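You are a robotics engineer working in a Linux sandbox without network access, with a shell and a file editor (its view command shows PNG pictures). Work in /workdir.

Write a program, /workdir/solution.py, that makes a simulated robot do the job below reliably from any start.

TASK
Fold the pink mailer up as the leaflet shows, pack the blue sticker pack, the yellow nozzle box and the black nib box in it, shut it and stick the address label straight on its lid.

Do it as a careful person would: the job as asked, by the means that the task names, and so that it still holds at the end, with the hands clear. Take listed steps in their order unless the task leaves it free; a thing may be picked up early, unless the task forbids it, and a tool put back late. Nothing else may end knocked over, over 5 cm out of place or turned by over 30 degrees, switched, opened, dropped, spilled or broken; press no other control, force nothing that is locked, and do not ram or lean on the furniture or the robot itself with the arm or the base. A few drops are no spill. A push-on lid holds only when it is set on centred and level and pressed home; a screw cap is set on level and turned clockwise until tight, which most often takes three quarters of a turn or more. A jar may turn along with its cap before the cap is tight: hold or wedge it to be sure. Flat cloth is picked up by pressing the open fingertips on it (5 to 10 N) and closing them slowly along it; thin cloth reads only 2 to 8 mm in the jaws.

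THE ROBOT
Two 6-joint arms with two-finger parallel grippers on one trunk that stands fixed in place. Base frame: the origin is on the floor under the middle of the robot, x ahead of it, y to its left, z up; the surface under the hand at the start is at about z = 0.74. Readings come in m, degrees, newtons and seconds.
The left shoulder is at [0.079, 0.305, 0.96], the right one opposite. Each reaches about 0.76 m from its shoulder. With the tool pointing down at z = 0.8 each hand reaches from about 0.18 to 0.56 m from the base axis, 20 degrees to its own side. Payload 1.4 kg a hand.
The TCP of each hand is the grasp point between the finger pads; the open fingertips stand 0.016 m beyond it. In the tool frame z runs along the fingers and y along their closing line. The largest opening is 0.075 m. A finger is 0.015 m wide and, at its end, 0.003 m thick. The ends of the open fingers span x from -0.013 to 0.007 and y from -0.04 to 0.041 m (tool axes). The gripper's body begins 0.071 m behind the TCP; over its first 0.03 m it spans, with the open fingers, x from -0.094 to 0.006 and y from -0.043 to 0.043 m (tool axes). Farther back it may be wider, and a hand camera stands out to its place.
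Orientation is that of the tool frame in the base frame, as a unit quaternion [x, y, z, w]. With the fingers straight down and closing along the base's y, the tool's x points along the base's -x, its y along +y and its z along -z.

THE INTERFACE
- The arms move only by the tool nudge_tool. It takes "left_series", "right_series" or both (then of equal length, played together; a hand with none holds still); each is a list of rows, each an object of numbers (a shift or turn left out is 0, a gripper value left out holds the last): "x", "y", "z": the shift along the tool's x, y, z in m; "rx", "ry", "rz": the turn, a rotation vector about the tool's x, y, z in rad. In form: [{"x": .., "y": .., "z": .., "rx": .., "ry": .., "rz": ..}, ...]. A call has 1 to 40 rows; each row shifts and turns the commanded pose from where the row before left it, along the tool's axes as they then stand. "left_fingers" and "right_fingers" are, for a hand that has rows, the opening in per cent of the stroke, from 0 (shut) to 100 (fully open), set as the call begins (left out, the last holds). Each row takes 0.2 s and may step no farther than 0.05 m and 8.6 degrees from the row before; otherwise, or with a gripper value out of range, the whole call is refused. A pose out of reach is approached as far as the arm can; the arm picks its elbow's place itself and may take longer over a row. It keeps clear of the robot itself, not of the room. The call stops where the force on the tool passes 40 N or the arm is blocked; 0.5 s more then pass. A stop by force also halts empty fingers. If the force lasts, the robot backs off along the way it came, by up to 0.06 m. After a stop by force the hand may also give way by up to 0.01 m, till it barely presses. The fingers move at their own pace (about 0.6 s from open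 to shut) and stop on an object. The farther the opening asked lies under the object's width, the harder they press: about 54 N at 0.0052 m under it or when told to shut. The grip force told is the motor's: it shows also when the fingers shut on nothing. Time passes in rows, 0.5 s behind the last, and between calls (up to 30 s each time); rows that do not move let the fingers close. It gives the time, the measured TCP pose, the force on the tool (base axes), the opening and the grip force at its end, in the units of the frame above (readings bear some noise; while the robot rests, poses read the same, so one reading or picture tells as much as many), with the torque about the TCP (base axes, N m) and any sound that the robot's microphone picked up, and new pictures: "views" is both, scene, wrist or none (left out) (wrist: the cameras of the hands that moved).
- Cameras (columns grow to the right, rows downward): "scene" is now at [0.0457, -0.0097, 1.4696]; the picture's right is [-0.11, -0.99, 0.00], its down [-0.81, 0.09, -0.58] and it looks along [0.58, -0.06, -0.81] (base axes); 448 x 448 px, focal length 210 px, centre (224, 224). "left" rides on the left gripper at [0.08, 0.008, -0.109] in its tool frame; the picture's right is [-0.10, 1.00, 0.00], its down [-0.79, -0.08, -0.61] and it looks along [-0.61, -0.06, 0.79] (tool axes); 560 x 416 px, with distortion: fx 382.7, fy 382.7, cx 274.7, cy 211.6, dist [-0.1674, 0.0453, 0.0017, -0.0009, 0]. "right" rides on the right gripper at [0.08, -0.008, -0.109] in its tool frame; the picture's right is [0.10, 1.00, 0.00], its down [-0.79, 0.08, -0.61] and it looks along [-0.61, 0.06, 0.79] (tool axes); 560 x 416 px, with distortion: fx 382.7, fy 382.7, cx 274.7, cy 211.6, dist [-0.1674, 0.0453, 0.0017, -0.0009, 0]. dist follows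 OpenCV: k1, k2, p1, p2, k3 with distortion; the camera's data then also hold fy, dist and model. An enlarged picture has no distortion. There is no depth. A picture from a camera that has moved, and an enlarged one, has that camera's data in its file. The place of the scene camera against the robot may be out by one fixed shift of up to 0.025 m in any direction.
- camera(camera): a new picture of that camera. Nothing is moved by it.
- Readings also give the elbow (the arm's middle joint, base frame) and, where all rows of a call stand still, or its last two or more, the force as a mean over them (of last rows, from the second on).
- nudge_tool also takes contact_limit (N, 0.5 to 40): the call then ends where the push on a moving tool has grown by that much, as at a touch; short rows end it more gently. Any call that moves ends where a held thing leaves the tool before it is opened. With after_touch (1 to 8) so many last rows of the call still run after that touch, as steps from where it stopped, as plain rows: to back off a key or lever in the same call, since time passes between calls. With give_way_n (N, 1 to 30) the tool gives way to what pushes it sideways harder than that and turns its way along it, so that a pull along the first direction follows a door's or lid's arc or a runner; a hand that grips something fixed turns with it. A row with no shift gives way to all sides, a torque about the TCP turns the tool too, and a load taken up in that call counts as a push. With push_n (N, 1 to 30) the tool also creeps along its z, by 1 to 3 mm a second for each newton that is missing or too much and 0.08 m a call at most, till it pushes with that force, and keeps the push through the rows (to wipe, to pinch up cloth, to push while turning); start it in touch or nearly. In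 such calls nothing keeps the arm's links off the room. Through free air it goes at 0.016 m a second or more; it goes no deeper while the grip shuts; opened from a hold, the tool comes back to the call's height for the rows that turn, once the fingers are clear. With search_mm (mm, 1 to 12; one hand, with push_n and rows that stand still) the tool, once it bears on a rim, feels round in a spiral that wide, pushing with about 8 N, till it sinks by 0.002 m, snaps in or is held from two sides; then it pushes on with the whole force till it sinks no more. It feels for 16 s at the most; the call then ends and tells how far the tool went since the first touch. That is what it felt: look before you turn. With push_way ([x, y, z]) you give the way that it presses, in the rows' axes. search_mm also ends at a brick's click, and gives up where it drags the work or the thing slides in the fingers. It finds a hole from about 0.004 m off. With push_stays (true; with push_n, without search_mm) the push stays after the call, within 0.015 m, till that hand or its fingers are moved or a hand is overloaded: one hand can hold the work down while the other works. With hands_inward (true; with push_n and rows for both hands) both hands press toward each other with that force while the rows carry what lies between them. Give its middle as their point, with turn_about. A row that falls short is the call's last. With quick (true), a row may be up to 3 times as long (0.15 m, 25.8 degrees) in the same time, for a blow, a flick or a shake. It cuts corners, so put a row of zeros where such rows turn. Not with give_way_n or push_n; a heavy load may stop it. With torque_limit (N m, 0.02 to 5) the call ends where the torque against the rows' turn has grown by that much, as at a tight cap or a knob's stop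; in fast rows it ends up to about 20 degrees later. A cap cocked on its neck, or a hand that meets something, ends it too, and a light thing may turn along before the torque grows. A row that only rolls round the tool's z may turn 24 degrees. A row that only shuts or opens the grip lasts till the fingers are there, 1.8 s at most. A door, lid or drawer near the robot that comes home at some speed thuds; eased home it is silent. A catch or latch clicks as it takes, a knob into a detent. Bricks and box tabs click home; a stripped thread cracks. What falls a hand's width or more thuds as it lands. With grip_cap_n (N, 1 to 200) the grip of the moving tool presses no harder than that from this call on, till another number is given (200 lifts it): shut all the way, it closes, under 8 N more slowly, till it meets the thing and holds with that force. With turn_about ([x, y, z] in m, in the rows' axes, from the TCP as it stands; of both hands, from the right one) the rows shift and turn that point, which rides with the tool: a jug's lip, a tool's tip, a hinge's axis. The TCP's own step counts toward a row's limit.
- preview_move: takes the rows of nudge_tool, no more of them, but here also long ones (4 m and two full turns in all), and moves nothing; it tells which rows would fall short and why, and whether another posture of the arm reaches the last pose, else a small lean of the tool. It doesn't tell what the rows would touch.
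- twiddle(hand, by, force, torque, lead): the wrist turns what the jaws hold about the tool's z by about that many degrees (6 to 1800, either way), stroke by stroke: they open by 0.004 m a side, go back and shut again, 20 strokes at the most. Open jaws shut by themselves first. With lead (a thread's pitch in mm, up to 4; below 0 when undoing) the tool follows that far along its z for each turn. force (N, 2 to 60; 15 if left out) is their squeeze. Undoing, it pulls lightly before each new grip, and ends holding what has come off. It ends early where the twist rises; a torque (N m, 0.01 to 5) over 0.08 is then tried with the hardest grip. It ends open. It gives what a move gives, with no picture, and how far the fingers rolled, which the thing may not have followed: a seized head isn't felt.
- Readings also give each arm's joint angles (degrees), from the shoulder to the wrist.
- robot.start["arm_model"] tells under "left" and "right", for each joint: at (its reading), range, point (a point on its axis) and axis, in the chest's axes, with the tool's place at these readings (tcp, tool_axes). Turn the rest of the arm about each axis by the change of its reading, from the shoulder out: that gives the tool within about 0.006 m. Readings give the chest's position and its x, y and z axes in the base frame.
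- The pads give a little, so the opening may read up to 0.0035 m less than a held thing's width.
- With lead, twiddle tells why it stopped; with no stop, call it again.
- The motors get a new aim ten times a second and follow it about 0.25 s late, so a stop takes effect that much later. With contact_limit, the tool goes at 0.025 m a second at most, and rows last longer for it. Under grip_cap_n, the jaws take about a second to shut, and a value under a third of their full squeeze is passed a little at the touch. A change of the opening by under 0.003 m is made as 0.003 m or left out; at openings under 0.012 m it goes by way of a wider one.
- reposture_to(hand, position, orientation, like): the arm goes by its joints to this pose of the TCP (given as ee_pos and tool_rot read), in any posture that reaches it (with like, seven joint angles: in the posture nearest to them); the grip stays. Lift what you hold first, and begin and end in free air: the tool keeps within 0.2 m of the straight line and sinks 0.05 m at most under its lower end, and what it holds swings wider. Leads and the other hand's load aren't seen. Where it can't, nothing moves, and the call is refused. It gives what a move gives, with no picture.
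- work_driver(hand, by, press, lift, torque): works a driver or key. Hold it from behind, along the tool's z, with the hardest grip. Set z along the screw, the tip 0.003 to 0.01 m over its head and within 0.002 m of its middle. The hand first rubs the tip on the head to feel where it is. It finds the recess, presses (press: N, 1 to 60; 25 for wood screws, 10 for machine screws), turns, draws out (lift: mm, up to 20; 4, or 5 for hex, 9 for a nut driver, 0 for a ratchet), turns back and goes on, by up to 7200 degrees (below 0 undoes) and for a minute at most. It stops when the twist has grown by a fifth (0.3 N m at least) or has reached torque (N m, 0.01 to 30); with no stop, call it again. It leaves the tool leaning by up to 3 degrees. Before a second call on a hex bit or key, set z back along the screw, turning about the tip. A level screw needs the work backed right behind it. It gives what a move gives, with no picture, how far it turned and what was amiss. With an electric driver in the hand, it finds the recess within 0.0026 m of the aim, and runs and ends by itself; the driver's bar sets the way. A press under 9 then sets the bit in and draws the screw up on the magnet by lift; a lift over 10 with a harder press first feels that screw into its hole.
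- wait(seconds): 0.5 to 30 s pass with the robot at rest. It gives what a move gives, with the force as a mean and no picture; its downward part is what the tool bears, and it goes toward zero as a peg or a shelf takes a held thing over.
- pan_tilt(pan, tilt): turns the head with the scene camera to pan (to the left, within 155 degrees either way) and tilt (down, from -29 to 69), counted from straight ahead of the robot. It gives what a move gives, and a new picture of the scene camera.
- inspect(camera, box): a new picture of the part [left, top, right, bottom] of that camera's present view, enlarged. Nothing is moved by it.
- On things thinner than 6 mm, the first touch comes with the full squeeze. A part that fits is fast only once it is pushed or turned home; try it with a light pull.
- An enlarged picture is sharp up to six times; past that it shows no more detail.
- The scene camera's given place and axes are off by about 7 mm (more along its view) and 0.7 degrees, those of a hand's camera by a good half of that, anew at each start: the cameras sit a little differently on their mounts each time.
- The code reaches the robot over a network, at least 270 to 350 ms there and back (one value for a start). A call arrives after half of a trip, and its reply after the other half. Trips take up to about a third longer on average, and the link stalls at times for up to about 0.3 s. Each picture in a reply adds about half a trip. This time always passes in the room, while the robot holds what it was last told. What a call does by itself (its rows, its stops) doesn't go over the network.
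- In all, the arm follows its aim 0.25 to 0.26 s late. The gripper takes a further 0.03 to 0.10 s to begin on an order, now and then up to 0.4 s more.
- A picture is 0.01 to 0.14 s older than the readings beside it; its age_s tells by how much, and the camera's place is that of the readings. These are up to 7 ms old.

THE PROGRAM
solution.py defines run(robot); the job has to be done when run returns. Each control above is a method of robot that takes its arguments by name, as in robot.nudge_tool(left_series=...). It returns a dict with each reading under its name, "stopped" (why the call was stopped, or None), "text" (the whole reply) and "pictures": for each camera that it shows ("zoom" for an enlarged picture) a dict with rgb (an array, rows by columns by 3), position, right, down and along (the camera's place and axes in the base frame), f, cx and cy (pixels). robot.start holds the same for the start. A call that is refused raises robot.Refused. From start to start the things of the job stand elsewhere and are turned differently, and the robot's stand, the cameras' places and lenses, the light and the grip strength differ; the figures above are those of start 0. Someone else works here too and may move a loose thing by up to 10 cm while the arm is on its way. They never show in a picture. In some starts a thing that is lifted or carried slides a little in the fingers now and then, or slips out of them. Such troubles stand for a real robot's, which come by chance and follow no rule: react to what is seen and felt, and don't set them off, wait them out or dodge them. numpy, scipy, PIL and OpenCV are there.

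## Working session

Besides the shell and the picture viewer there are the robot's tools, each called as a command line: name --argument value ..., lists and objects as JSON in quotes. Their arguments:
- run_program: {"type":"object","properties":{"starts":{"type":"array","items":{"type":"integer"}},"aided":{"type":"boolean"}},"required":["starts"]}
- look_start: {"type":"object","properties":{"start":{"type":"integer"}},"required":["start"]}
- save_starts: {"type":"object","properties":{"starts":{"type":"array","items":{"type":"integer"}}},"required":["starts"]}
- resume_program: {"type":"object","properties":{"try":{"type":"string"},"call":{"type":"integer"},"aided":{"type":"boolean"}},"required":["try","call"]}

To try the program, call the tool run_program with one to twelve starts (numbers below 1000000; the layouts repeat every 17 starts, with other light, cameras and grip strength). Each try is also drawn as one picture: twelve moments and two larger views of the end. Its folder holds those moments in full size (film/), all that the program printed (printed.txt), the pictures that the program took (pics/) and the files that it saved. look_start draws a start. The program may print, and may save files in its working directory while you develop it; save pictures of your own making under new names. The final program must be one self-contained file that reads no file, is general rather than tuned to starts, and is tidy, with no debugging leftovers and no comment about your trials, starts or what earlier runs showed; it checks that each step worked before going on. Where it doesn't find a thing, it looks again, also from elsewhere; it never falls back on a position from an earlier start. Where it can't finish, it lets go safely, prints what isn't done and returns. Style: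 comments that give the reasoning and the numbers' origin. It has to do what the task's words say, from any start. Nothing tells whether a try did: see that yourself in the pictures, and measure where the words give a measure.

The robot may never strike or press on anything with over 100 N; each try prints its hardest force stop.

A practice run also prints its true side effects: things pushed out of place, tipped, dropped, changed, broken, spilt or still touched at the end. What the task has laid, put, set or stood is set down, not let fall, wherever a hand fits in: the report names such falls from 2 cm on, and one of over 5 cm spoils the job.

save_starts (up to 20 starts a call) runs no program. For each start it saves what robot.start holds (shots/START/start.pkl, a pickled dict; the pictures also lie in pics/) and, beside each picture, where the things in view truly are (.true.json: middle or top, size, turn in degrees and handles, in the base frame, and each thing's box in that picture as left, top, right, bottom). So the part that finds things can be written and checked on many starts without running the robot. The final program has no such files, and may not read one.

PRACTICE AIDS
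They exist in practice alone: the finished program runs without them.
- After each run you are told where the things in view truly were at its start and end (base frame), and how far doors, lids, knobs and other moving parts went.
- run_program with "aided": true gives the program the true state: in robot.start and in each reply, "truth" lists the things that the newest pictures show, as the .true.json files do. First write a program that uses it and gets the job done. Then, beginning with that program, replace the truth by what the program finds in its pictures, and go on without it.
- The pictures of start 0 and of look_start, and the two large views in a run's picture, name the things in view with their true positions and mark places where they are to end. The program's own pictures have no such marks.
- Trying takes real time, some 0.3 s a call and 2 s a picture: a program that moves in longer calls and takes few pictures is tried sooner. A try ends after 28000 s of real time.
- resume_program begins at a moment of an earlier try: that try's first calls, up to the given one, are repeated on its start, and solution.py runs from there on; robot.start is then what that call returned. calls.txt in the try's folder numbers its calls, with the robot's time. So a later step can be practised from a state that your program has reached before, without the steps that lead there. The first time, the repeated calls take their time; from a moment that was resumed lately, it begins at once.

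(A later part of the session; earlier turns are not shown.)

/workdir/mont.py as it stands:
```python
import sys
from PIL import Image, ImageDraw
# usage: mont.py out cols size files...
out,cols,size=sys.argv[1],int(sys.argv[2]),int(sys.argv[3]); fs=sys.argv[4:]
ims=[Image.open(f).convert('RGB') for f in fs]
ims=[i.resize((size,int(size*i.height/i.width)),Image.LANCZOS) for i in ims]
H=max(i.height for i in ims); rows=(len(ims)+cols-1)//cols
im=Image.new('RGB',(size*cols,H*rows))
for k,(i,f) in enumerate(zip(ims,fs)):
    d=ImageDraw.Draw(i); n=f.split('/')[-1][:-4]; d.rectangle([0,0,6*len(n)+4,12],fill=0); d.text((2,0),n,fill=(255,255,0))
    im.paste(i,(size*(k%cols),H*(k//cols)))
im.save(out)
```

```bash
cd /workdir && cat dev/dbg.py dev/x1.py b.sh dev/mock.py; cat res.py; ls dev state runs | head -120; nproc
```

```text
# ---------------- development only ----------------
import os, pickle, builtins, sys
from PIL import Image
np.set_printoptions(precision=1, suppress=True, linewidth=200)
MOCK = os.environ.get('MOCK')
START = int(MOCK) if MOCK else int(os.getcwd().split('start')[-1].split('_')[0])
VAR = START // 17
_log = sys.stdout if MOCK else open('log.txt', 'w')
def print(*a, **k): _log.write(' '.join(str(x) for x in a) + '\n'); _log.flush()
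PRIOR = {LEFT: ([0, -.65, .65, -2.1, 1.7, -4.35], [-8, -7, -2.2]), RIGHT: ([.2, -1.1, .7, -2.05, 1.8, 0], [-8.3, 2.5, -3.7])}
SH = {'left ': 'L', 'right ': 'R', 'front ': 'f', 'back ': 'b', 'outer wall': 'o', 'inner wall': 'i', 'wall top': 't', 'lid wing': 'w', 'wall': 'W', 'ear': 'e'}
def thing(r, n):
    for t in r.get('truth', []):
        if t['name'] == n: return t
GAUGE = [Frame(0, 0, 90)]
def truth_frame(r):
    t = thing(r, 'pink mailer')
    return Frame(*GAUGE[0].world(vec(*t['centre']) * 1000)[:2], t['yaw'] + GAUGE[0].yaw) if t else None
def plain(o):
    if isinstance(o, dict): return {k: plain(v) for k, v in o.items()}
    if isinstance(o, (list, tuple)): return type(o)(plain(v) for v in o)
    if type(o).__name__ in globals() and hasattr(o, '__dict__') and type(o).__module__ == __name__: return {'__cls': type(o).__name__, **plain(o.__dict__)}
    return o
def unplain(o):
    if isinstance(o, dict):
        d = {k: unplain(v) for k, v in o.items()}
        if '__cls' in d:
            x = object.__new__(globals()[d.pop('__cls')]); x.__dict__.update(d); return x
        return d
    if isinstance(o, (list, tuple)): return type(o)(unplain(v) for v in o)
    return o
class Spy:
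    """wraps the robot: counts calls, logs odd replies, keeps pictures"""
    def __init__(s, robot): s.r = robot; s.start = robot.start; s.Refused = robot.Refused; s.n = s.nb = 0; s.pics = []; s.calls = []; s.last = robot.start; s.rig = None; s.ang = {}; s.tag = ''
    def __getattr__(s, name):
        def f(**k):
            r = getattr(s.r, name)(**k); s.n += 1; s.last = {**s.last, **r}
            if not MOCK: s.calls.append(dict(n=s.n, name=name, k=k, r={a: b for a, b in r.items() if a not in ('pictures', 'arm_model')}))
            for l in r['text'].split('\n'):
                if l.strip() and not l.startswith(('left_', 'right_', 'chest', 'head', 't:', 'left joints', 'right joints')) and 'stops so far' not in l and name not in ('inspect', 'camera', 'preview_move', 'pan_tilt'): s.bad(l)
            for key, p in r.get('pictures', {}).items():
                if not MOCK:
                    s.pics.append(dict(n=s.n, key=key, pic=p, tag=s.tag, r={a: b for a, b in s.last.items() if a not in ('pictures', 'arm_model')}))
            return r
        return f
    def bad(s, l):
        s.nb += 1
        if s.nb < 16: print('  !!', s.n, l.replace('hand out of reach, approached as far as the arm can', 'short').replace('(the readings are from after the stop); the commanded pose is now the measured one', '')[:130])
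        if s.nb == 30: raise Failed('too many odd replies')
    def dump(s):
        if not MOCK: pickle.dump((s.pics, s.start), open('keep.pkl', 'wb')); pickle.dump(s.calls, open('calls.pkl', 'wb'))
class Dbg:
    def setup(s, spy):
        s.spy = spy; s.prev = {}; s.k = 0
    def use_prior(s):
        for side, a in s.rig.arm.items():
            a.offsets = np.radians(PRIOR[side][0]); a.shift = vec(*PRIOR[side][1]); a.rebase()
    def set_gauge(s):
        if MOCK: return
        f = truth_frame(s.spy.last); dy = s.box.yaw - f.yaw; s.gauge = GAUGE[0] = Frame(*(s.box.origin - turn(Z, dy) @ f.origin)[:2], 90 + dy)
        print('gauge', s.box.origin - f.origin, round(dy, 1), 'scene', s.scene_error[:3], np.degrees(s.scene_error[3:]))
    def relocate(s):
        f = truth_frame(s.spy.last)
        if f and not MOCK: s.box = f
    def st(s, tag, *sides):
        if MOCK: s.spy.r.report(tag); return
        a = {}
        for t in s.spy.last.get('truth', []):
            if 'now' in t:
                k = t['name'][12:]
                for x, y in SH.items(): k = k.replace(x, y)
                a[k] = t['now']
        o = ' '.join(f'{k}={v:.0f}' for k, v in sorted(a.items()) if abs(v - s.prev.get(k, 0)) > 1.4); s.prev.update({k: v for k, v in a.items() if abs(v - s.prev.get(k, 0)) > 1.4})
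        f = truth_frame(s.spy.last); t = thing(s.spy.last, 'pink mailer')
        if f:
            d = s.box.local(f.origin); y = f.yaw - s.box.yaw
            if np.linalg.norm(d) > 1.5 or abs(y) > 1 or t['tilt'] > 1: o += f" |{d[0]:.0f},{d[1]:.0f} y{y:.0f} t{t['tilt']}"
        hs = []
        for side in sides:
            arm = s.rig.arm[side]; p = s.box.local(arm.here(arm.aim.point).place); F = s.box.rot.T @ arm.force
            hs.append(f"{NAME[side][0]}({p[0]:.0f},{p[1]:.0f},{p[2]:.1f})F({F[0]:.0f},{F[1]:.0f},{F[2]:.0f})g{arm.gap:.0f}")
        print(f'[{s.spy.n}] {tag}', *hs, o)
    def hint(s, angles):
        if MOCK: s.spy.r.angles.update(angles); s.spy.r.job = s
    def shot(s, tag, x=(0, 0, 40), half=230):
        if MOCK: return
        s.spy.tag = tag; s.scene_view(s.box.world([[-half, 0, 0], [half, 0, 0], [0, -140, 0], [0, 200, 200]])); r = s.spy.last
        s.k += 1; Image.fromarray(r['pictures']['zoom']['rgb']).save('v_%02d_%s.png' % (s.k, tag))
    def snap(s, tag, wrist=True):
        """pictures for the offline data set"""
        if MOCK: return
        s.spy.tag = tag; s.shot(tag)
        if wrist:
            for side in NAME: s.wshot(tag + NAME[side][0].upper(), side)
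    def wshot(s, tag, side):
        if MOCK: return
        s.spy.tag = tag; r = s.spy.camera(camera=NAME[side])
        s.k += 1; Image.fromarray(r['pictures'][NAME[side]]['rgb']).save('v_%02d_%s.png' % (s.k, tag))
    def mark(s, name):
        """store the state for resume_program"""
        if MOCK: pickle.dumps(unplain(plain(s.rig.arm)) and plain((s.box, s.rig.arm))); return
        d = {k: v for k, v in s.__dict__.items() if k not in ('rig', 'spy', 'robot', 'eyes', 'scene0')}
        e = {k: v for k, v in s.eyes.__dict__.items() if k not in ('rig', 'robot')} if hasattr(s, 'eyes') else {}
        os.makedirs('/workdir/state', exist_ok=True)
        pickle.dump(plain((d, s.rig.arm, e, s.spy.n, name)), open('/workdir/state/%d_%.1f.pkl' % (START, s.spy.last['t']), 'wb'))
        print(f'== {name}: call {s.spy.n} t={s.spy.last["t"]:.0f}'); s.spy.dump()
    def restore(s):
        t = s.spy.start['t']
        if MOCK or t < 1: return None
        c = [(abs(float(f.split('_')[1][:-4]) - t), -os.path.getmtime('/workdir/state/' + f), f) for f in os.listdir('/workdir/state') if f.startswith('%d_' % START)]
        d, arms, e, n, name = unplain(pickle.load(open('/workdir/state/' + min(c)[2], 'rb')))
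        s.__dict__.update(d); s.rig.arm.update(arms); s.spy.n = n; s.rig.take(s.spy.start)
        GAUGE[0] = s.gauge
        print('resumed after', name, min(c)[0]); return name
TARGET={0:(360,-20),5:(405,-90),7:(390,-110),9:(405,-90),10:(375,0),12:(365,20),14:(395,0),11:(375,50),3:(360,-50),16:(360,-120)}
class Job(Folding,Dbg):
    def __init__(s,robot):
        spy=Spy(robot); s.setup(spy); s.rig=Rig(spy); s.hint({})
    def near(s): return RIGHT if s.box.origin[1]<0 else LEFT
    def steps(s):
        push,tilt=[(13,10),(17,10),(14,3),(14,20)][VAR%4]
        def cal():
            s.box=Frame(*MOCK_BOX,0) if MOCK else None
            s.park() if MOCK else s.find_mailer()
            s.calibrate_arms(); s.set_gauge()
        def sides():
            s.raise_side(LEFT); s.relocate(); s.raise_side(RIGHT)
        def second():
            s.rig.grip(s.near(),40); s.st('let go',LEFT,RIGHT); s.roll_side(s.near())
            s.rig.go({d:s.rig.arm[d].aim for d in NAME},gaps={LEFT:40,RIGHT:40},hold=3); s.rig.go({d:s.rig.arm[d].aim.moved(100*Z) for d in NAME})
        def label():
            side=LEFT; arm=s.rig.arm[side]; s.park(); s.spy.camera(camera='scene') if not MOCK else 0
            def lab(tag):
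                t=thing(s.spy.last,'address label')
                if t: print('   label',tag,f.local(GAUGE[0].world(vec(*t['centre'])*1000-TABLE)),round(t['yaw']+GAUGE[0].yaw-f.yaw,1),t['tilt'],t.get('foot_top_z'),{k:v for k,v in t.items() if k not in('name','centre','yaw','tilt','foot_top_z','box','size')})
            def see(tag):
                s.st(tag,side)
                if MOCK: return
                s.wshot(tag,side); lab(tag); s.scene_view(arm.here().place+vec([-60,-60,0],[60,60,0])); s.k+=1
                Image.fromarray(s.spy.last['pictures']['zoom']['rgb']).save('v_%02d_%s.png'%(s.k,tag))
            if MOCK: f=Frame(432,340,-12)
            else:
                t=thing(s.spy.last,'address label') or thing(s.spy.start,'address label'); f=Frame(*GAUGE[0].world(vec(*t['centre'])*1000)[:2],t['yaw']+GAUGE[0].yaw)
            skew=max(0,-12-f.yaw); print('label',f.origin,f.yaw,skew); base=tool(-U,(-V,35)); rot=turn(Z,skew)@base
            P=lambda v,z,gap,F=ZERO: f.pose(vec(0,v,z),rot,F,finger(base,-V,gap))
            s.hop({side:f.pose(vec(0,0,190),tool(-V,(-V,5)))},190,{side:75},hold=2,views='wrist')
            s.hop({side:P(-62,100,40)},150,{side:40}); s.rig.move(side,[P(-55,62,40),P(-36,62,40)],6,hold=1); see('touch')
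            s.rig.move(side,P(-32,76,40),4,hold=1); see('lift')
            for g in (26,13,0): s.rig.move(side,P(-32,76,g),gap=g,hold=2,grip_cap_n=200)
            see('shut'); s.rig.move(side,P(-20,120,0),5,hold=1); see('peel'); s.rig.move(side,P(-10,175,0),8,hold=2); see('free')
            f=s.box; B=lambda v,z,r=rot,F=ZERO,p=TIP: s.at((0,v,z),r,F,p)
            s.hop({side:B(3,95)},170); see('over')
            s.rig.move(side,[B(3,62)],6,hold=2); see('land')
            s.rig.move(side,[B(-10,46),B(-18,34),B(-24,16),B(-29,5)],5,hold=1); see('laid')
            b2=tool(-U,(-V,4)); r2=turn(Z,skew)@b2; s.rig.move(side,B(-29,3,r2,-4*Z),hold=1)
            for g in (14,28,42): s.rig.move(side,B(-29,3,r2,-4*Z,finger(b2,V,g)),gap=g,hold=1)
            see('open'); s.rig.move(side,[B(-29,6,r2,ZERO,finger(b2,V,42)),B(-55,6,r2,ZERO,finger(b2,V,42)),B(-55,50,r2,ZERO,finger(b2,V,42))],6); see('off')
            r3=tool(-V,(-V,10)); s.hop({side:B(36,15,r3)},60,{side:30})
            s.rig.move(side,[B(v,z,r3,F*Z) for v in (36,12,-12,-36) for z,F in ((14,0),(3,-8),(3,-8),(14,0))],8); s.rig.move(side,B(-36,110,r3)); see('done')
        if VAR==1: return [('cal',cal),('drag',s.square_blank),('label',label)]
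        return [('cal',cal),('drag',s.square_blank),('front',lambda:s.fold_front(s.near())),('fearL',lambda:s.fold_front_ear(LEFT)),('fearR',lambda:s.fold_front_ear(RIGHT)),
            ('bearL',lambda:s.crease_back_ear(LEFT)),('bearR',lambda:s.crease_back_ear(RIGHT)),
            ('sides',sides),('back',lambda:s.raise_back(s.near())),('rollL',lambda:s.roll_side(-s.near())),('rollR',second)][:STOP]
STOP=99
def run(robot):
    j=Job(robot); done=j.restore()
    try:
        for name,f in j.steps():
            if done:
                if name==done: done=None
                continue
            if MOCK: print(name)
            f(); j.relocate()
            if name not in('cal','drag'): j.snap(name,False)
            j.mark(name)
    except Failed as e: print('FAILED',e)
    j.shot('end'); j.spy.dump()
#!/bin/bash
cd /workdir; ./mk.sh src/a_*.py src/b_*.py src/c_*.py dev/dbg.py src/[d-w]_*.py dev/$1.py
# offline check of solution.py: reach, joint margins, hand-hand / hand-mailer / table distances
import sys,os,pickle,numpy as np
sys.path.insert(0,'/workdir/dev'); sys.path.insert(0,'/workdir')
os.environ['MOCK']=sys.argv[1]
import solution as S, col
from scipy.spatial.transform import Rotation as Rot
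class FK:
    def __init__(s,a): s.a=a
    def fk(s,q,full): p,R,P,A=s.a.chain(q); return (p+s.a.shift)/1000,R,(P+s.a.shift)/1000,A
TRUNK=[col.cyl((0,0,-700),(0,0,700),45),col.box((-50,140),(-420,420),(140,162))]
class Mock:
    class Refused(Exception): pass
    def __init__(s):
        s.start=pickle.load(open(f'/workdir/shots/{int(sys.argv[1])%17}/start.pkl','rb')); s.start['truth']=[]; s.angles={}; s.job=None; s.last=dict(s.start,pictures={},text=''); s.reset(); s.t=0; s.gap={-1:75,1:75}; s.buf=[]
    def reset(s): s.m={}
    def note(s,k,v,w):
        if v<s.m.get(k,(1e9,))[0]: s.m[k]=(v,w)
    def nudge_tool(s,**k):
        rig=s.job.rig; cur=dict(getattr(s,'q',{sd:a.seed for sd,a in rig.arm.items()})); n=0
        for sd,a in rig.arm.items():
            if a.name+'_fingers' in k: s.gap[sd]=k[a.name+'_fingers']*.75
            n=max(n,len(k.get(a.name+'_series',[])))
        s.t+=0.2*n+0.85; moving={b[0] for b in s.buf}
        sl={n:s.job.box.world(v) for n,v in S.slabs(s.angles).items()}
        for i,(sd,q,miss) in enumerate(s.buf):
            cur[sd]=q; a=rig.arm[sd]; qq=q-a.offsets; mg=np.degrees(np.minimum(qq-a.low,a.high-qq)); s.note('joint',mg.min(),f'{a.name[0]}{mg.argmin()+1}'); s.note('-miss',-miss,a.name[0])
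            if (i+1)%len(moving): continue
            P={d:col.arm_parts(FK(rig.arm[d]),cur[d],s.gap[d]) for d in cur}
            def near(k,A,B,lab):
                for x,u in A.items():
                    for y,v in B.items():
                        if (np.maximum(u.min(0)-v.max(0),v.min(0)-u.max(0))).max()<45: s.note(k,col.dist(u,v),f'{lab}{x}/{y}')
            near('arms',P[-1],P[1],'')
            for d in moving:
                big={x:v for x,v in P[d].items() if x[0]!='f' or x=='fore'}; h=S.NAME[d][0]+':'
                near('card',big,sl,h); near('plates',{x:v for x,v in P[d].items() if x in('f+b','f-b')},sl,h)
                near('trunk',{x:v for x,v in P[d].items() if x!='upper'},dict(enumerate(TRUNK)),h)
                for x,v in P[d].items():
                    if x not in('f+a','f-a'): s.note('table',v[:,2].min(),h+x)
        s.buf=[]; s.q=cur
        for sd,a in rig.arm.items():
            q=cur[sd]-a.offsets; p,R=a.chain(q)[:2]; s.last[a.name+'_ee_pos']=(p+S.TABLE)/1000; s.last[a.name+'_tool_rot']=Rot.from_matrix(R).as_quat()
            s.last[a.name+'_joint angles']=np.insert(np.degrees(q),2,0); s.last[a.name+'_finger_gap']=max(s.gap[sd],2.5)/1000
        s.last['t']=s.t; return dict(s.last)
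    def wait(s,seconds): s.t+=seconds; return dict(s.last)
    def report(s,tag):
        lim={'joint':5,'-miss':-.5,'arms':42,'card':10,'plates':1,'trunk':25,'table':8}
        o=[f'{k}={v:.0f}({w})' for k,(v,w) in s.m.items() if v<lim[k]]
        if o and o!=getattr(s,'o',0): print(' ',tag,*o)
        s.o=o
        s.reset()
M=Mock(); order=S.Arm.order
def spy(self,pose):
    r=order(self,pose); M.buf.append((-1 if self.name=='left' else 1,self.seed,self.miss)); return r
S.Arm.order=spy
if len(sys.argv)>2: S.MOCK_BOX=[float(x) for x in sys.argv[2].split(',')]
S.run(M); print('time',round(M.t))
#!/usr/bin/env python3
# res.py RUN CALL : store the state of a try after that call, for resume_program
import sys,pickle,os
run,call=sys.argv[1],int(sys.argv[2])
rec,scene=pickle.load(open(f'/workdir/runs/{run}/rec.pkl','rb'))
e=[r for r in rec if r['calls']==call][0]
os.makedirs('/workdir/state',exist_ok=True)
d={k:v for k,v in e.items() if k!='r'}; d['scene']=scene
pickle.dump(d,open('/workdir/state/%d.pkl'%int(run.split('start')[-1].split('_')[0]),'wb')); print('t',e['r']['t'])
dev:
a.py
cal.py
cal2.py
calls.py
col.py
cpl.py
dbg.py
e1.py
e2.py
e3.py
e4.py
e5.py
e6.py
e7.py
e8.py
e9.py
kin.py
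lay.py
lay2.py
lib0.py
lib1.py
lib2.py
mock.py
ov.py
prim.py
q.py
q1.py
q2.py
q3.py
rect.py
stiff.py
t1.py
t2.py
t3.py
t4.py
things.py
tips.py
x1.py
x2.py
x3.py
zb.py

runs:
002_start5
003_start5
004_start5
005_start5
006_start5
007_start5
008_start5
009_start5
010_start5
011_start5
012_start5
013_start5
014_start22
014_start39
014_start5
015_start14
015_start31
015_start48
015_start65
015_start82
016_start11
016_start28
016_start45
016_start62
016_start79
017_start11
017_start28
017_start45
018_start24
018_start41
018_start58
018_start7
019_start24
019_start41
019_start7
020_start24
020_start41
020_start58
020_start7
021_start24
021_start7
022_start109
022_start126
022_start75
022_start92
023_start143
024_start143
025_start9
026_start9
027_start14
027_start9
028_start14
028_start9
029_start0
029_start14
029_start9
030_start0
030_start22
031_start0
031_start14
031_start9
032_start0
032_start9
033_start0
033_start9
034_start26
034_start43
034_start9
035_start0
035_start11
035_start14
035_start9
036_start0
036_start17
036_start31
036_start9
2
```

```bash
cd /workdir && ls runs/036_start9 runs/036_start0 && tail -60 runs/036_start9/log.txt && ls pics start0 start0/pics; ls -la state
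```

```text
runs/036_start0:
calls.pkl
calls.txt
film
film.png
keep.pkl
log.txt
pics
printed.txt
solution.py
v_01_front.png
v_02_fearL.png
v_03_fearR.png
v_04_bearL.png
v_05_bearR.png
v_06_sides.png
v_07_back.png
v_08_L.png
v_09_rolled.png
v_10_rollL.png
v_11_L.png
v_12_rolled.png
v_13_rollR.png
v_14_end.png

runs/036_start9:
calls.pkl
calls.txt
film
film.png
keep.pkl
log.txt
pics
printed.txt
solution.py
v_01_front.png
v_02_fearL.png
v_03_fearR.png
v_04_bearL.png
v_05_bearR.png
v_06_sides.png
v_07_back.png
v_08_L.png
v_09_rolled.png
v_10_rollL.png
v_11_L.png
v_12_rolled.png
v_13_rollR.png
v_14_end.png
[77] flat r(63,89,7.8)F(2,-3,11)g64 l(-36,39,1.9)F(0,-1,16)g0 Rbe=172 |2,-0 y0 t0
[78] rest r(128,94,95.0)F(0,-0,-2)g64 Rbe=94 |2,-0 y0 t0
== bearR: call 80 t=199
[81] hop Lbe=91 |-2,0 y0 t0
[83] hold r(16,-10,2.2)F(2,-0,22)g0  |-2,0 y0 t0
[85] touch l(-256,1,-0.1)F(-1,-3,9)g64  |-2,0 y0 t0
[86] 22 l(-245,0,19.6)F(-7,1,-2)g65 r(16,-10,2.2)F(2,-1,22)g0 Li=4 Lo=3 Lt=5 |-2,0 y0 t0
[87] top l(-215,1,55.3)F(-4,-1,-1)g64 r(16,-10,2.2)F(2,-1,22)g0 Li=29 Lt=22 |-2,0 y0 t0
[91] before l(-252,2,10.8)F(-1,-0,-1)g0 Li=10 Lo=0 Lt=7 |-2,0 y0 t0
[92] 60 l(-166,2,101.3)F(-3,-3,-0)g0 r(16,-10,2.2)F(2,-1,22)g0 Li=36 Lo=30 Lt=27 |-2,0 y0 t0
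[93] 110 l(-58,2,103.5)F(-3,-3,3)g0 r(16,-10,2.2)F(2,-1,21)g0 Li=42 Lo=82 Lt=31 |-2,0 y0 t0
[94] rest l(-200,-1,158.6)F(0,2,-1)g0 Li=20 Lo=38 Lt=13 |-2,0 y0 t0
[96] hop 
[98] hold l(-15,-10,3.5)F(-2,-1,16)g0 
[100] touch r(255,1,-0.5)F(-0,-2,8)g64 
[101] 22 r(247,1,18.2)F(8,2,-2)g65 l(-15,-10,3.4)F(-1,-1,17)g0 Ri=5 Ro=2 Rt=5
[102] top r(222,1,56.4)F(7,0,3)g65 l(-15,-10,3.4)F(0,-0,16)g0 Ri=34 Ro=-0 Rt=17
[106] before r(253,-1,8.4)F(1,0,1)g0 Ri=12 Rt=2
[107] 60 r(168,-2,100.6)F(-1,-4,-0)g0 l(-15,-11,3.3)F(-1,0,17)g0 Ri=49 Ro=28 Rt=18
[108] 110 r(64,-2,101.0)F(2,0,3)g0 l(-15,-11,3.3)F(-1,0,17)g0 Ri=61 Ro=77
[109] rest r(200,-1,160.9)F(0,-0,-1)g0 Ri=29 Ro=35 Rt=7
== sides: call 111 t=273
[114] ear held r(99,99,37.5)F(1,-3,0)g2 Rbe=90
[115] swung r(99,73,52.9)F(-1,2,2)g2 Lo=36 bW=32
[117] ear held l(-99,76,54.7)F(-1,-1,1)g2 Lbe=90
[120] swung l(-99,53,55.2)F(3,1,3)g2  |-1,-2 y0 t0
[122] ear held r(100,55,55.5)F(1,-3,1)g2  |-1,-2 y0 t0
[125] swung r(99,29,42.7)F(-1,4,1)g2 bW=92 |-1,3 y0 t0
[126] held r(100,25,39.0)F(-1,-1,10)g2  |-1,2 y-1 t0
== back: call 127 t=302
[128] ready l(-230,-21,79.8)F(0,-0,2)g70 r(101,25,39.0)F(-2,1,9)g2 
[129] up l(-80,-20,111.8)F(-2,-2,2)g70 r(101,24,39.0)F(-1,-0,10)g2 Li=29 Lo=83 Lt=21
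[130] L l(-53,-18,80.7)F(-2,1,2)g70 r(101,24,39.0)F(-1,0,11)g2 Li=63 Lo=88 Lt=30
[132] 35 l(-102,-18,31.6)F(-1,-1,1)g62 r(101,25,39.0)F(-1,1,11)g2 Li=79
[133] 24 l(-101,-18,32.0)F(-0,2,3)g46 r(101,25,39.1)F(-1,1,11)g2 Li=102 Lt=29
  !! 134 stopped in row 4 (left hand): the held thing left the tool; the commanded pose is now the measured one
[135] 12 l(-102,-18,30.1)F(-2,-2,4)g25 r(100,25,38.5)F(1,1,13)g3 Lfe=90 Li=124 Lo=90 Lt=34
[136] 0 l(-99,-18,30.1)F(-1,-3,6)g17 r(100,25,38.5)F(1,1,13)g3 Lt=44
[137] squeezed l(-102,-18,29.5)F(-1,-2,1)g10 r(100,25,38.5)F(1,-0,14)g3 Lt=55
[140] (15, 18, 0) l(-97,-18,26.2)F(-1,-2,18)g9 r(100,25,38.4)F(-1,0,13)g3 Li=120 Lt=60
[142] (200, 0, 0) l(-97,-18,26.4)F(-1,-3,15)g9 r(100,25,38.4)F(1,-0,13)g3 
[144] (200, 0, -6) l(-96,-18,26.6)F(-10,-4,15)g9 r(100,25,38.3)F(-0,1,13)g3 
[147] (24, 18, 0) l(-99,-21,28.6)F(-2,-4,29)g9 r(100,25,38.3)F(-1,2,12)g3 
[150] (9, 18, 6) l(-97,-22,25.6)F(0,-3,13)g13 r(100,25,38.3)F(1,1,14)g3 Lt=57
== rollL: call 153 t=355
[154] let go l(-98,-22,25.8)F(2,0,6)g12 r(111,-8,16.4)F(0,-1,2)g40 Ro=16 |-1,-2 y-1 t0
[155] ready r(230,-23,73.2)F(-1,-1,2)g69 l(-100,-22,25.0)F(-0,-1,6)g10 Lt=60 Ri=22 Ro=24 Rt=4 bW=86 |-1,-1 y-1 t4
[156] up r(81,-22,109.9)F(2,-2,2)g69 l(-100,-22,25.0)F(-2,-3,5)g9 Ri=36 Ro=90 Rt=11 |-1,-1 y-1 t5
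[157] L r(53,-23,78.9)F(1,2,1)g70 l(-101,-22,24.6)F(-2,-2,3)g10 Rbe=98 Ri=78 Rt=22 |-4,0 y0 t2
[159] 35 r(102,-23,27.1)F(0,1,0)g62 l(-101,-22,24.5)F(-3,-2,5)g10 Rbe=96 Ri=97 Rt=20 |-4,0 y0 t2
[160] 24 r(102,-24,26.6)F(-0,2,1)g46 l(-101,-22,24.5)F(-1,-2,4)g10 Rbe=91 Rfe=89 Ri=120 Ro=88 |-4,0 y0 t2
[161] 12 r(101,-23,27.5)F(-4,3,-1)g27 l(-101,-22,24.5)F(-1,-2,4)g10 Ri=130 Ro=90 Rt=29 |-4,0 y0 t2
[162] 0 r(100,-22,26.7)F(-3,3,2)g15 l(-101,-22,24.6)F(-1,-2,4)g10 Ri=125 Rt=48 |-5,1 y0 t2
[163] squeezed r(102,-23,25.9)F(-2,1,1)g9 l(-101,-22,24.5)F(0,-1,4)g10 Ri=121 Rt=59 |-4,0 y0 t2
[166] (15, 18, 0) r(98,-32,18.6)F(-1,0,4)g8 l(-99,-24,24.4)F(2,-0,4)g12 Ri=119 Rt=60 |-1,-5 y-1 t0
[168] (200, 0, 0) r(97,-33,16.9)F(-0,1,16)g8 l(-99,-24,24.3)F(2,0,4)g12  |-2,-5 y-1 t0
[170] (200, 0, -6) r(94,-32,16.5)F(11,-1,19)g9 l(-102,-24,23.9)F(2,1,5)g11  |-4,-4 y-1 t0
[173] (24, 18, 0) r(98,-42,18.3)F(-2,1,3)g9 l(-99,-24,23.7)F(-1,-4,3)g10  |-1,-5 y-1 t2
[176] (9, 18, 6) r(100,-51,19.8)F(-4,1,1)g17 l(-96,-27,23.5)F(4,-3,2)g10 Rbe=90 Rt=54 |4,-10 y-2 t3
== rollR: call 181 t=412
pics:
a.png
b.png
blank_rect.png
leaf.png
m.png
m1.png
m2.png
t.png

start0:
pics

start0/pics:
000_left.json
000_left.png
000_right.json
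000_right.png
000_scene.json
000_scene.png
total 596604
drwxr-xr-x  2 agent agent    4096 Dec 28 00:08 .
drwxr-xr-x 10 agent agent    4096 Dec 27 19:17 ..
-rw-r--r--  1 agent agent 4019147 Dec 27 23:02 0_104.8.pkl
-rw-r--r--  1 agent agent 4019087 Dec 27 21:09 0_109.0.pkl
-rw-r--r--  1 agent agent 4019147 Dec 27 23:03 0_121.9.pkl
-rw-r--r--  1 agent agent 4019087 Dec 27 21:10 0_127.6.pkl
-rw-r--r--  1 agent agent 4019242 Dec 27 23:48 0_135.5.pkl
-rw-r--r--  1 agent agent 4019087 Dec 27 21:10 0_144.2.pkl
-rw-r--r--  1 agent agent 4019193 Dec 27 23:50 0_156.5.pkl
-rw-r--r--  1 agent agent 4019212 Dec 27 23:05 0_158.5.pkl
-rw-r--r--  1 agent agent 4019119 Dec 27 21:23 0_170.3.pkl
-rw-r--r--  1 agent agent 4019179 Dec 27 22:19 0_170.7.pkl
-rw-r--r--  1 agent agent 4019193 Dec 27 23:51 0_175.8.pkl
-rw-r--r--  1 agent agent 4019179 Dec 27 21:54 0_185.2.pkl
-rw-r--r--  1 agent agent 4019030 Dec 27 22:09 0_19.9.pkl
-rw-r--r--  1 agent agent 4019228 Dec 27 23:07 0_191.7.pkl
-rw-r--r--  1 agent agent 4019030 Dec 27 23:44 0_20.0.pkl
-rw-r--r--  1 agent agent 4019257 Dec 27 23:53 0_213.0.pkl
-rw-r--r--  1 agent agent 4019272 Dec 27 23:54 0_246.3.pkl
-rw-r--r--  1 agent agent 4019221 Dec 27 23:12 0_268.0.pkl
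-rw-r--r--  1 agent agent 4019234 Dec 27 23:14 0_297.4.pkl
-rw-r--r--  1 agent agent 4019200 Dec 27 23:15 0_313.6.pkl
-rw-r--r--  1 agent agent 4019263 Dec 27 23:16 0_337.9.pkl
-rw-r--r--  1 agent agent 4019265 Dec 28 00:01 0_352.6.pkl
-rw-r--r--  1 agent agent 4019080 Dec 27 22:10 0_38.4.pkl
-rw-r--r--  1 agent agent 4019278 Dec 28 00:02 0_383.0.pkl
-rw-r--r--  1 agent agent 4019080 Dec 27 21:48 0_39.3.pkl
-rw-r--r--  1 agent agent 4019097 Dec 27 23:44 0_40.1.pkl
-rw-r--r--  1 agent agent 4019017 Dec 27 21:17 0_40.2.pkl
-rw-r--r--  1 agent agent 4019097 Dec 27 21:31 0_41.0.pkl
-rw-r--r--  1 agent agent 4019097 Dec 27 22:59 0_41.2.pkl
-rw-r--r--  1 agent agent 4019279 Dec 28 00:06 0_434.4.pkl
-rw-r--r--  1 agent agent 4019261 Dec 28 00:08 0_469.3.pkl
-rw-r--r--  1 agent agent 4019196 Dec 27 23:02 0_85.9.pkl
-rw-r--r--  1 agent agent 4019193 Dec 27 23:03 11_104.5.pkl
-rw-r--r--  1 agent agent 4019193 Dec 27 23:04 11_120.7.pkl
-rw-r--r--  1 agent agent 4019257 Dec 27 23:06 11_157.2.pkl
-rw-r--r--  1 agent agent 4019272 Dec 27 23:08 11_189.9.pkl
-rw-r--r--  1 agent agent 4019030 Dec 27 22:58 11_20.4.pkl
-rw-r--r--  1 agent agent 4019310 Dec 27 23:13 11_263.6.pkl
-rw-r--r--  1 agent agent 4019326 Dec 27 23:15 11_292.8.pkl
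-rw-r--r--  1 agent agent 4019278 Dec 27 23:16 11_313.9.pkl
-rw-r--r--  1 agent agent 4019355 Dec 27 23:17 11_338.8.pkl
-rw-r--r--  1 agent agent 4019097 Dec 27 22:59 11_40.2.pkl
-rw-r--r--  1 agent agent 4019242 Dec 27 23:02 11_86.4.pkl
-rw-r--r--  1 agent agent  606724 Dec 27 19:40 143_109.5.pkl
-rw-r--r--  1 agent agent  606723 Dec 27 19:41 143_137.3.pkl
-rw-r--r--  1 agent agent  606624 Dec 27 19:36 143_15.2.pkl
-rw-r--r--  1 agent agent  606723 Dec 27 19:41 143_153.9.pkl
-rw-r--r--  1 agent agent  606723 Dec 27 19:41 143_169.8.pkl
-rw-r--r--  1 agent agent  606793 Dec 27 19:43 143_229.7.pkl
-rw-r--r--  1 agent agent  606806 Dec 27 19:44 143_250.6.pkl
-rw-r--r--  1 agent agent  606859 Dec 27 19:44 143_268.3.pkl
-rw-r--r--  1 agent agent  606807 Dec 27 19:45 143_291.6.pkl
-rw-r--r--  1 agent agent  606677 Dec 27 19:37 143_41.0.pkl
-rw-r--r--  1 agent agent  606693 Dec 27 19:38 143_67.2.pkl
-rw-r--r--  1 agent agent 4019193 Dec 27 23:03 14_105.4.pkl
-rw-r--r--  1 agent agent 4019162 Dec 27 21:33 14_108.8.pkl
-rw-r--r--  1 agent agent 4019102 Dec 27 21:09 14_113.3.pkl
-rw-r--r--  1 agent agent 4019102 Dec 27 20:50 14_114.7.pkl
-rw-r--r--  1 agent agent 4019087 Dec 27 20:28 14_121.7.pkl
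-rw-r--r--  1 agent agent 4019193 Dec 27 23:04 14_121.8.pkl
-rw-r--r--  1 agent agent 4019102 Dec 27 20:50 14_132.3.pkl
-rw-r--r--  1 agent agent 4019227 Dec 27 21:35 14_147.0.pkl
-rw-r--r--  1 agent agent 4019257 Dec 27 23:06 14_158.6.pkl
-rw-r--r--  1 agent agent 4019101 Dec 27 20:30 14_171.8.pkl
-rw-r--r--  1 agent agent 4019242 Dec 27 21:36 14_181.7.pkl
-rw-r--r--  1 agent agent 4019030 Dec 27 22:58 14_19.3.pkl
-rw-r--r--  1 agent agent 4019001 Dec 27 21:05 14_19.6.pkl
-rw-r--r--  1 agent agent 4019272 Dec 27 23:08 14_191.8.pkl
-rw-r--r--  1 agent agent 4019102 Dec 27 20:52 14_206.9.pkl
-rw-r--r--  1 agent agent 4019102 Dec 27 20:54 14_240.0.pkl
-rw-r--r--  1 agent agent 4019277 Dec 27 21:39 14_251.0.pkl
-rw-r--r--  1 agent agent 4019150 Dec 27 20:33 14_251.9.pkl
-rw-r--r--  1 agent agent 4019310 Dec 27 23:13 14_266.5.pkl
-rw-r--r--  1 agent agent 4019101 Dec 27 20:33 14_271.9.pkl
-rw-r--r--  1 agent agent 4019293 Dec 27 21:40 14_279.2.pkl
-rw-r--r--  1 agent agent 4019101 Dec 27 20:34 14_289.5.pkl
-rw-r--r--  1 agent agent 4019326 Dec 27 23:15 14_294.6.pkl
-rw-r--r--  1 agent agent 4019278 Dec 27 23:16 14_315.0.pkl
-rw-r--r--  1 agent agent 4019102 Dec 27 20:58 14_333.3.pkl
-rw-r--r--  1 agent agent 4019327 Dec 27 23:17 14_339.5.pkl
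-rw-r--r--  1 agent agent 4019002 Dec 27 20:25 14_35.9.pkl
-rw-r--r--  1 agent agent 4019101 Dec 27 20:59 14_362.4.pkl
-rw-r--r--  1 agent agent 4019097 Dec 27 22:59 14_39.9.pkl
-rw-r--r--  1 agent agent 4019097 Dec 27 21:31 14_40.0.pkl
-rw-r--r--  1 agent agent 4019037 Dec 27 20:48 14_50.3.pkl
-rw-r--r--  1 agent agent 4019211 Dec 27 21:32 14_73.5.pkl
-rw-r--r--  1 agent agent 4019102 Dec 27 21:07 14_78.4.pkl
-rw-r--r--  1 agent agent 4019242 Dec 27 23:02 14_87.0.pkl
-rw-r--r--  1 agent agent 4019071 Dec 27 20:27 14_90.7.pkl
-rw-r--r--  1 agent agent 4019162 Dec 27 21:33 14_92.1.pkl
-rw-r--r--  1 agent agent 4019151 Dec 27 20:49 14_94.6.pkl
-rw-r--r--  1 agent agent 4019102 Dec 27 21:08 14_97.1.pkl
-rw-r--r--  1 agent agent 4019147 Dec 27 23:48 17_109.3.pkl
-rw-r--r--  1 agent agent 4019030 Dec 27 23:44 17_19.3.pkl
-rw-r--r--  1 agent agent 4019097 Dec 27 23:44 17_39.6.pkl
-rw-r--r--  1 agent agent 4019001 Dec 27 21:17 22_19.3.pkl
-rw-r--r--  1 agent agent 4019119 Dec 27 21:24 22_191.6.pkl
-rw-r--r--  1 agent agent 4019017 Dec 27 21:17 22_38.0.pkl
-rw-r--r--  1 agent agent  606624 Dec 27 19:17 24_11.8.pkl
-rw-r--r--  1 agent agent 4019030 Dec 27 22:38 26_19.2.pkl
-rw-r--r--  1 agent agent 4019080 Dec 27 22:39 26_38.0.pkl
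-rw-r--r--  1 agent agent 4019194 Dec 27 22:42 26_89.9.pkl
-rw-r--r--  1 agent agent 4019147 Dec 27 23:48 31_110.3.pkl
-rw-r--r--  1 agent agent 4019030 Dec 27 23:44 31_20.3.pkl
-rw-r--r--  1 agent agent 4019097 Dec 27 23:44 31_40.8.pkl
-rw-r--r--  1 agent agent 4019210 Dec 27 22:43 43_102.5.pkl
-rw-r--r--  1 agent agent 4019030 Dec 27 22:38 43_19.1.pkl
-rw-r--r--  1 agent agent 4019080 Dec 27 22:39 43_38.4.pkl
-rw-r--r--  1 agent agent  606624 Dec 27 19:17 7_10.5.pkl
-rw-r--r--  1 agent agent  606693 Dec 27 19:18 7_38.7.pkl
-rw-r--r--  1 agent agent  606709 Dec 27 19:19 7_67.2.pkl
-rw-r--r--  1 agent agent 4019193 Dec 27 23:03 9_104.9.pkl
-rw-r--r--  1 agent agent 4019087 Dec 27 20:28 9_110.9.pkl
-rw-r--r--  1 agent agent 4019193 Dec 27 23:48 9_112.1.pkl
-rw-r--r--  1 agent agent 4019162 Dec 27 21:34 9_113.1.pkl
-rw-r--r--  1 agent agent  606790 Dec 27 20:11 9_118.9.pkl
-rw-r--r--  1 agent agent 4019193 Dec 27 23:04 9_120.8.pkl
-rw-r--r--  1 agent agent 4019087 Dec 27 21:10 9_124.0.pkl
-rw-r--r--  1 agent agent 4019162 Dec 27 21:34 9_129.3.pkl
-rw-r--r--  1 agent agent 4019193 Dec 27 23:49 9_130.3.pkl
-rw-r--r--  1 agent agent  606624 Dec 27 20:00 9_14.3.pkl
-rw-r--r--  1 agent agent 4019087 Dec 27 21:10 9_142.6.pkl
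-rw-r--r--  1 agent agent 4019179 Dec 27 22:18 9_156.8.pkl
-rw-r--r--  1 agent agent 4019257 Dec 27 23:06 9_157.3.pkl
-rw-r--r--  1 agent agent 4019087 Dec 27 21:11 9_158.7.pkl
-rw-r--r--  1 agent agent 4019101 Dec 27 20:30 9_160.4.pkl
-rw-r--r--  1 agent agent 4019257 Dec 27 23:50 9_166.9.pkl
-rw-r--r--  1 agent agent 4019179 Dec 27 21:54 9_182.0.pkl
-rw-r--r--  1 agent agent 4019001 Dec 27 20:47 9_19.0.pkl
-rw-r--r--  1 agent agent 4019030 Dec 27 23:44 9_19.1.pkl
-rw-r--r--  1 agent agent 4019001 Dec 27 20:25 9_19.2.pkl
-rw-r--r--  1 agent agent 4019030 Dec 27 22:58 9_19.3.pkl
-rw-r--r--  1 agent agent 4019272 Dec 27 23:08 9_190.0.pkl
-rw-r--r--  1 agent agent 4019272 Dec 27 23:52 9_199.1.pkl
-rw-r--r--  1 agent agent 4019242 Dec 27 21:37 9_199.6.pkl
-rw-r--r--  1 agent agent 4019165 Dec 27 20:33 9_241.8.pkl
-rw-r--r--  1 agent agent 4019116 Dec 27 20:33 9_261.6.pkl
-rw-r--r--  1 agent agent 4019310 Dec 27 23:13 9_264.7.pkl
-rw-r--r--  1 agent agent 4019310 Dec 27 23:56 9_273.0.pkl
-rw-r--r--  1 agent agent 4019116 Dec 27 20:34 9_278.9.pkl
-rw-r--r--  1 agent agent 4019326 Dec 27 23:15 9_292.6.pkl
-rw-r--r--  1 agent agent 4019277 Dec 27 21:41 9_298.9.pkl
-rw-r--r--  1 agent agent 4019326 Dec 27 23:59 9_301.9.pkl
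-rw-r--r--  1 agent agent 4019278 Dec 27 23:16 9_313.5.pkl
-rw-r--r--  1 agent agent 4019293 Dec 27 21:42 9_326.7.pkl
-rw-r--r--  1 agent agent 4019327 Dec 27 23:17 9_341.0.pkl
-rw-r--r--  1 agent agent 4019200 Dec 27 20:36 9_349.0.pkl
-rw-r--r--  1 agent agent 4019327 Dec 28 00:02 9_355.1.pkl
-rw-r--r--  1 agent agent 4019080 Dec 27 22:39 9_37.4.pkl
-rw-r--r--  1 agent agent 4019002 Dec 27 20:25 9_37.7.pkl
-rw-r--r--  1 agent agent 4019199 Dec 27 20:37 9_372.6.pkl
-rw-r--r--  1 agent agent 4019080 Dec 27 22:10 9_38.3.pkl
-rw-r--r--  1 agent agent 4019080 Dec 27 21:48 9_39.1.pkl
-rw-r--r--  1 agent agent 4019037 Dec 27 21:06 9_39.9.pkl
-rw-r--r--  1 agent agent 4019200 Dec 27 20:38 9_390.6.pkl
-rw-r--r--  1 agent agent 4019097 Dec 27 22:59 9_40.2.pkl
-rw-r--r--  1 agent agent 4019097 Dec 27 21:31 9_40.4.pkl
-rw-r--r--  1 agent agent 4019097 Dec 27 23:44 9_40.6.pkl
-rw-r--r--  1 agent agent 4019278 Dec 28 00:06 9_412.3.pkl
-rw-r--r--  1 agent agent 4018843 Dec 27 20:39 9_416.1.pkl
-rw-r--r--  1 agent agent  606693 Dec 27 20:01 9_42.6.pkl
-rw-r--r--  1 agent agent 4019037 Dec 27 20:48 9_49.4.pkl
-rw-r--r--  1 agent agent  606709 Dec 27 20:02 9_71.2.pkl
-rw-r--r--  1 agent agent 4019071 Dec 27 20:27 9_79.9.pkl
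-rw-r--r--  1 agent agent 4019242 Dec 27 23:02 9_86.2.pkl
-rw-r--r--  1 agent agent 4019194 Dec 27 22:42 9_90.3.pkl
-rw-r--r--  1 agent agent 4019242 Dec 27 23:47 9_91.5.pkl
-rw-r--r--  1 agent agent 4019211 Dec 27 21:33 9_94.9.pkl
```

```bash
cd /workdir && find state -mmin +40 -name '*.pkl' -delete; ls state | wc -l; tail -45 runs/036_start0/log.txt | cut -c1-170; python3 mont.py pics/m.png 3 500 pics/leaf.png runs/036_start9/v_07_back.png runs/036_start9/v_08_L.png runs/036_start9/v_10_rollL.png runs/036_start0/v_11_L.png runs/036_start0/v_14_end.png
```

```text
28
[117] rest l(-203,1,157.9)F(0,0,-3)g0  |-8,3 y-1 t0
[119] hop  |2,1 y0 t0
[121] hold l(-15,-6,2.1)F(-2,1,23)g0  |2,1 y0 t0
[123] touch r(258,1,-0.5)F(0,-0,7)g64  |2,1 y0 t0
[124] 22 r(246,2,19.1)F(5,3,-3)g64 l(-15,-6,2.1)F(-2,-1,21)g0 Ri=5 Ro=3 Rt=5 |2,1 y0 t0
[125] top r(220,3,54.5)F(5,1,3)g64 l(-15,-6,2.1)F(-2,-1,21)g0 Ri=36 Ro=-0 Rt=18 |2,1 y0 t0
[129] before r(258,-3,9.9)F(2,-2,0)g0 Ri=14 Rt=4 |2,1 y0 t0
[130] 60 r(170,-2,100.8)F(2,0,-1)g0 l(-15,-6,2.1)F(-3,-1,21)g0 Ri=40 Ro=31 Rt=20 |2,1 y0 t0
[131] 110 r(64,-2,98.6)F(2,-3,3)g0 l(-15,-6,2.1)F(-2,0,21)g0 Ri=42 Ro=91 |2,1 y0 t0
[132] rest r(203,-1,159.7)F(-0,-1,-2)g0 Ri=20 Ro=42 Rt=8 |2,1 y0 t0
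== sides: call 134 t=353
[137] ear held r(103,101,38.8)F(-0,1,2)g2 Rbe=91 Ro=40 |4,0 y0 t0
[138] swung r(103,75,54.6)F(-3,2,5)g2 bW=33 |4,0 y0 t0
[140] ear held l(-100,77,50.5)F(1,-0,0)g2 Lbe=90 |3,0 y0 t0
[143] swung l(-99,55,53.3)F(3,3,4)g2  |2,1 y0 t0
[145] ear held r(103,52,53.5)F(0,-3,0)g2  |4,1 y0 t0
[148] swung r(102,27,39.5)F(-1,1,6)g2 bW=92 |3,2 y1 t0
[149] held r(101,23,36.1)F(2,0,12)g2  |3,1 y1 t0
== back: call 150 t=383
[151] ready l(-230,-20,73.4)F(0,-0,2)g70 r(99,20,36.2)F(-0,1,10)g2 
[152] up l(-80,-19,109.1)F(-1,-1,1)g70 r(99,20,36.2)F(0,0,10)g2 
[153] L l(-56,-19,75.3)F(-3,-2,3)g70 r(99,20,36.2)F(1,0,10)g2 
[155] 35 l(-107,-19,25.6)F(-0,0,-1)g61 r(99,20,36.2)F(-0,1,11)g2 
[156] 24 l(-107,-19,25.7)F(-0,-1,-1)g46 r(99,20,36.2)F(-1,0,11)g2 
[157] 12 l(-107,-19,25.5)F(-0,0,2)g28 r(99,20,36.2)F(1,0,11)g2 
[158] 0 l(-107,-19,25.4)F(-1,-1,-1)g15 r(99,20,36.2)F(0,2,11)g2 
[159] squeezed l(-106,-19,25.4)F(-0,-0,0)g2 r(99,20,36.2)F(0,1,11)g2 Lfe=90
[162] (15, 18, 0) l(-101,-12,24.5)F(-1,-1,17)g2 r(99,20,36.1)F(0,3,10)g2 
[164] (200, 0, 0) l(-102,-11,24.1)F(-1,-4,21)g2 r(99,20,36.1)F(-1,2,10)g2 
[166] (200, 0, -6) l(-101,-12,23.8)F(-7,-7,23)g4 r(99,20,36.0)F(0,2,10)g2 
[169] (24, 18, 0) l(-102,-6,25.8)F(-0,-2,23)g3 r(99,20,36.0)F(-0,2,11)g2 
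[172] (9, 18, 6) l(-103,-3,22.0)F(3,3,8)g6 r(99,20,36.2)F(-1,1,11)g2 Lbe=87 Lfe=88
== rollL: call 175 t=434
[176] let go l(-104,-3,22.8)F(3,-0,0)g5 r(107,11,27.6)F(-1,2,3)g40 Lbe=93 Lfe=94 Rbe=89 Rfe=98 Ro=30 |-7,-10 y-5 t0
[177] ready r(234,-21,76.2)F(-0,-0,3)g70 l(-105,-4,22.5)F(-1,-2,2)g4 Lo=2 Ri=16 Rt=5 fW=92 |-7,-9 y-5 t3
[178] up r(82,-20,109.9)F(1,-0,4)g70 l(-105,-4,22.5)F(-0,0,3)g4 Rfe=97 Ri=21 Ro=89 Rt=9 Rw=-2 |-7,-8 y-5 t3
[179] L r(56,-18,80.1)F(2,-1,6)g70 l(-108,-5,22.3)F(-2,-2,2)g4 Lo=1 Rbe=92 Ri=41 Ro=90 Rt=48 |-14,-8 y-4 t0
[181] 35 r(100,-15,34.4)F(-0,1,2)g62 l(-108,-5,22.5)F(-1,-2,4)g4 Ri=44 Rt=60 |-14,-8 y-4 t0
[182] 24 r(101,-16,32.3)F(-0,1,4)g48 l(-108,-5,22.5)F(-0,-1,3)g4 Ri=64 Rt=72 |-14,-8 y-4 t0
[183] 12 r(100,-17,30.8)F(0,-2,1)g28 l(-108,-5,22.3)F(-0,-1,3)g4 Rbe=90 Rfe=90 Ri=88 Ro=89 Rt=78 |-12,-8 y-4 t0
[184] 0 r(94,-15,30.6)F(-1,1,4)g16 l(-106,-5,22.5)F(-0,-2,2)g4 Lfe=93 Ri=94 |-9,-6 y-3 t0
[185] squeezed r(94,-15,30.6)F(-1,-1,4)g16 l(-106,-5,22.5)F(-0,-1,2)g4 Rt=76 |-9,-6 y-3 t0
  !! 188 heard: click, click
[188] (15, 18, 0) r(93,-17,26.7)F(3,-4,28)g9 l(-106,-5,22.3)F(1,-0,2)g4 Ri=101 Rt=80 |-9,-6 y-2 t0
== rollR: call 193 t=469
```

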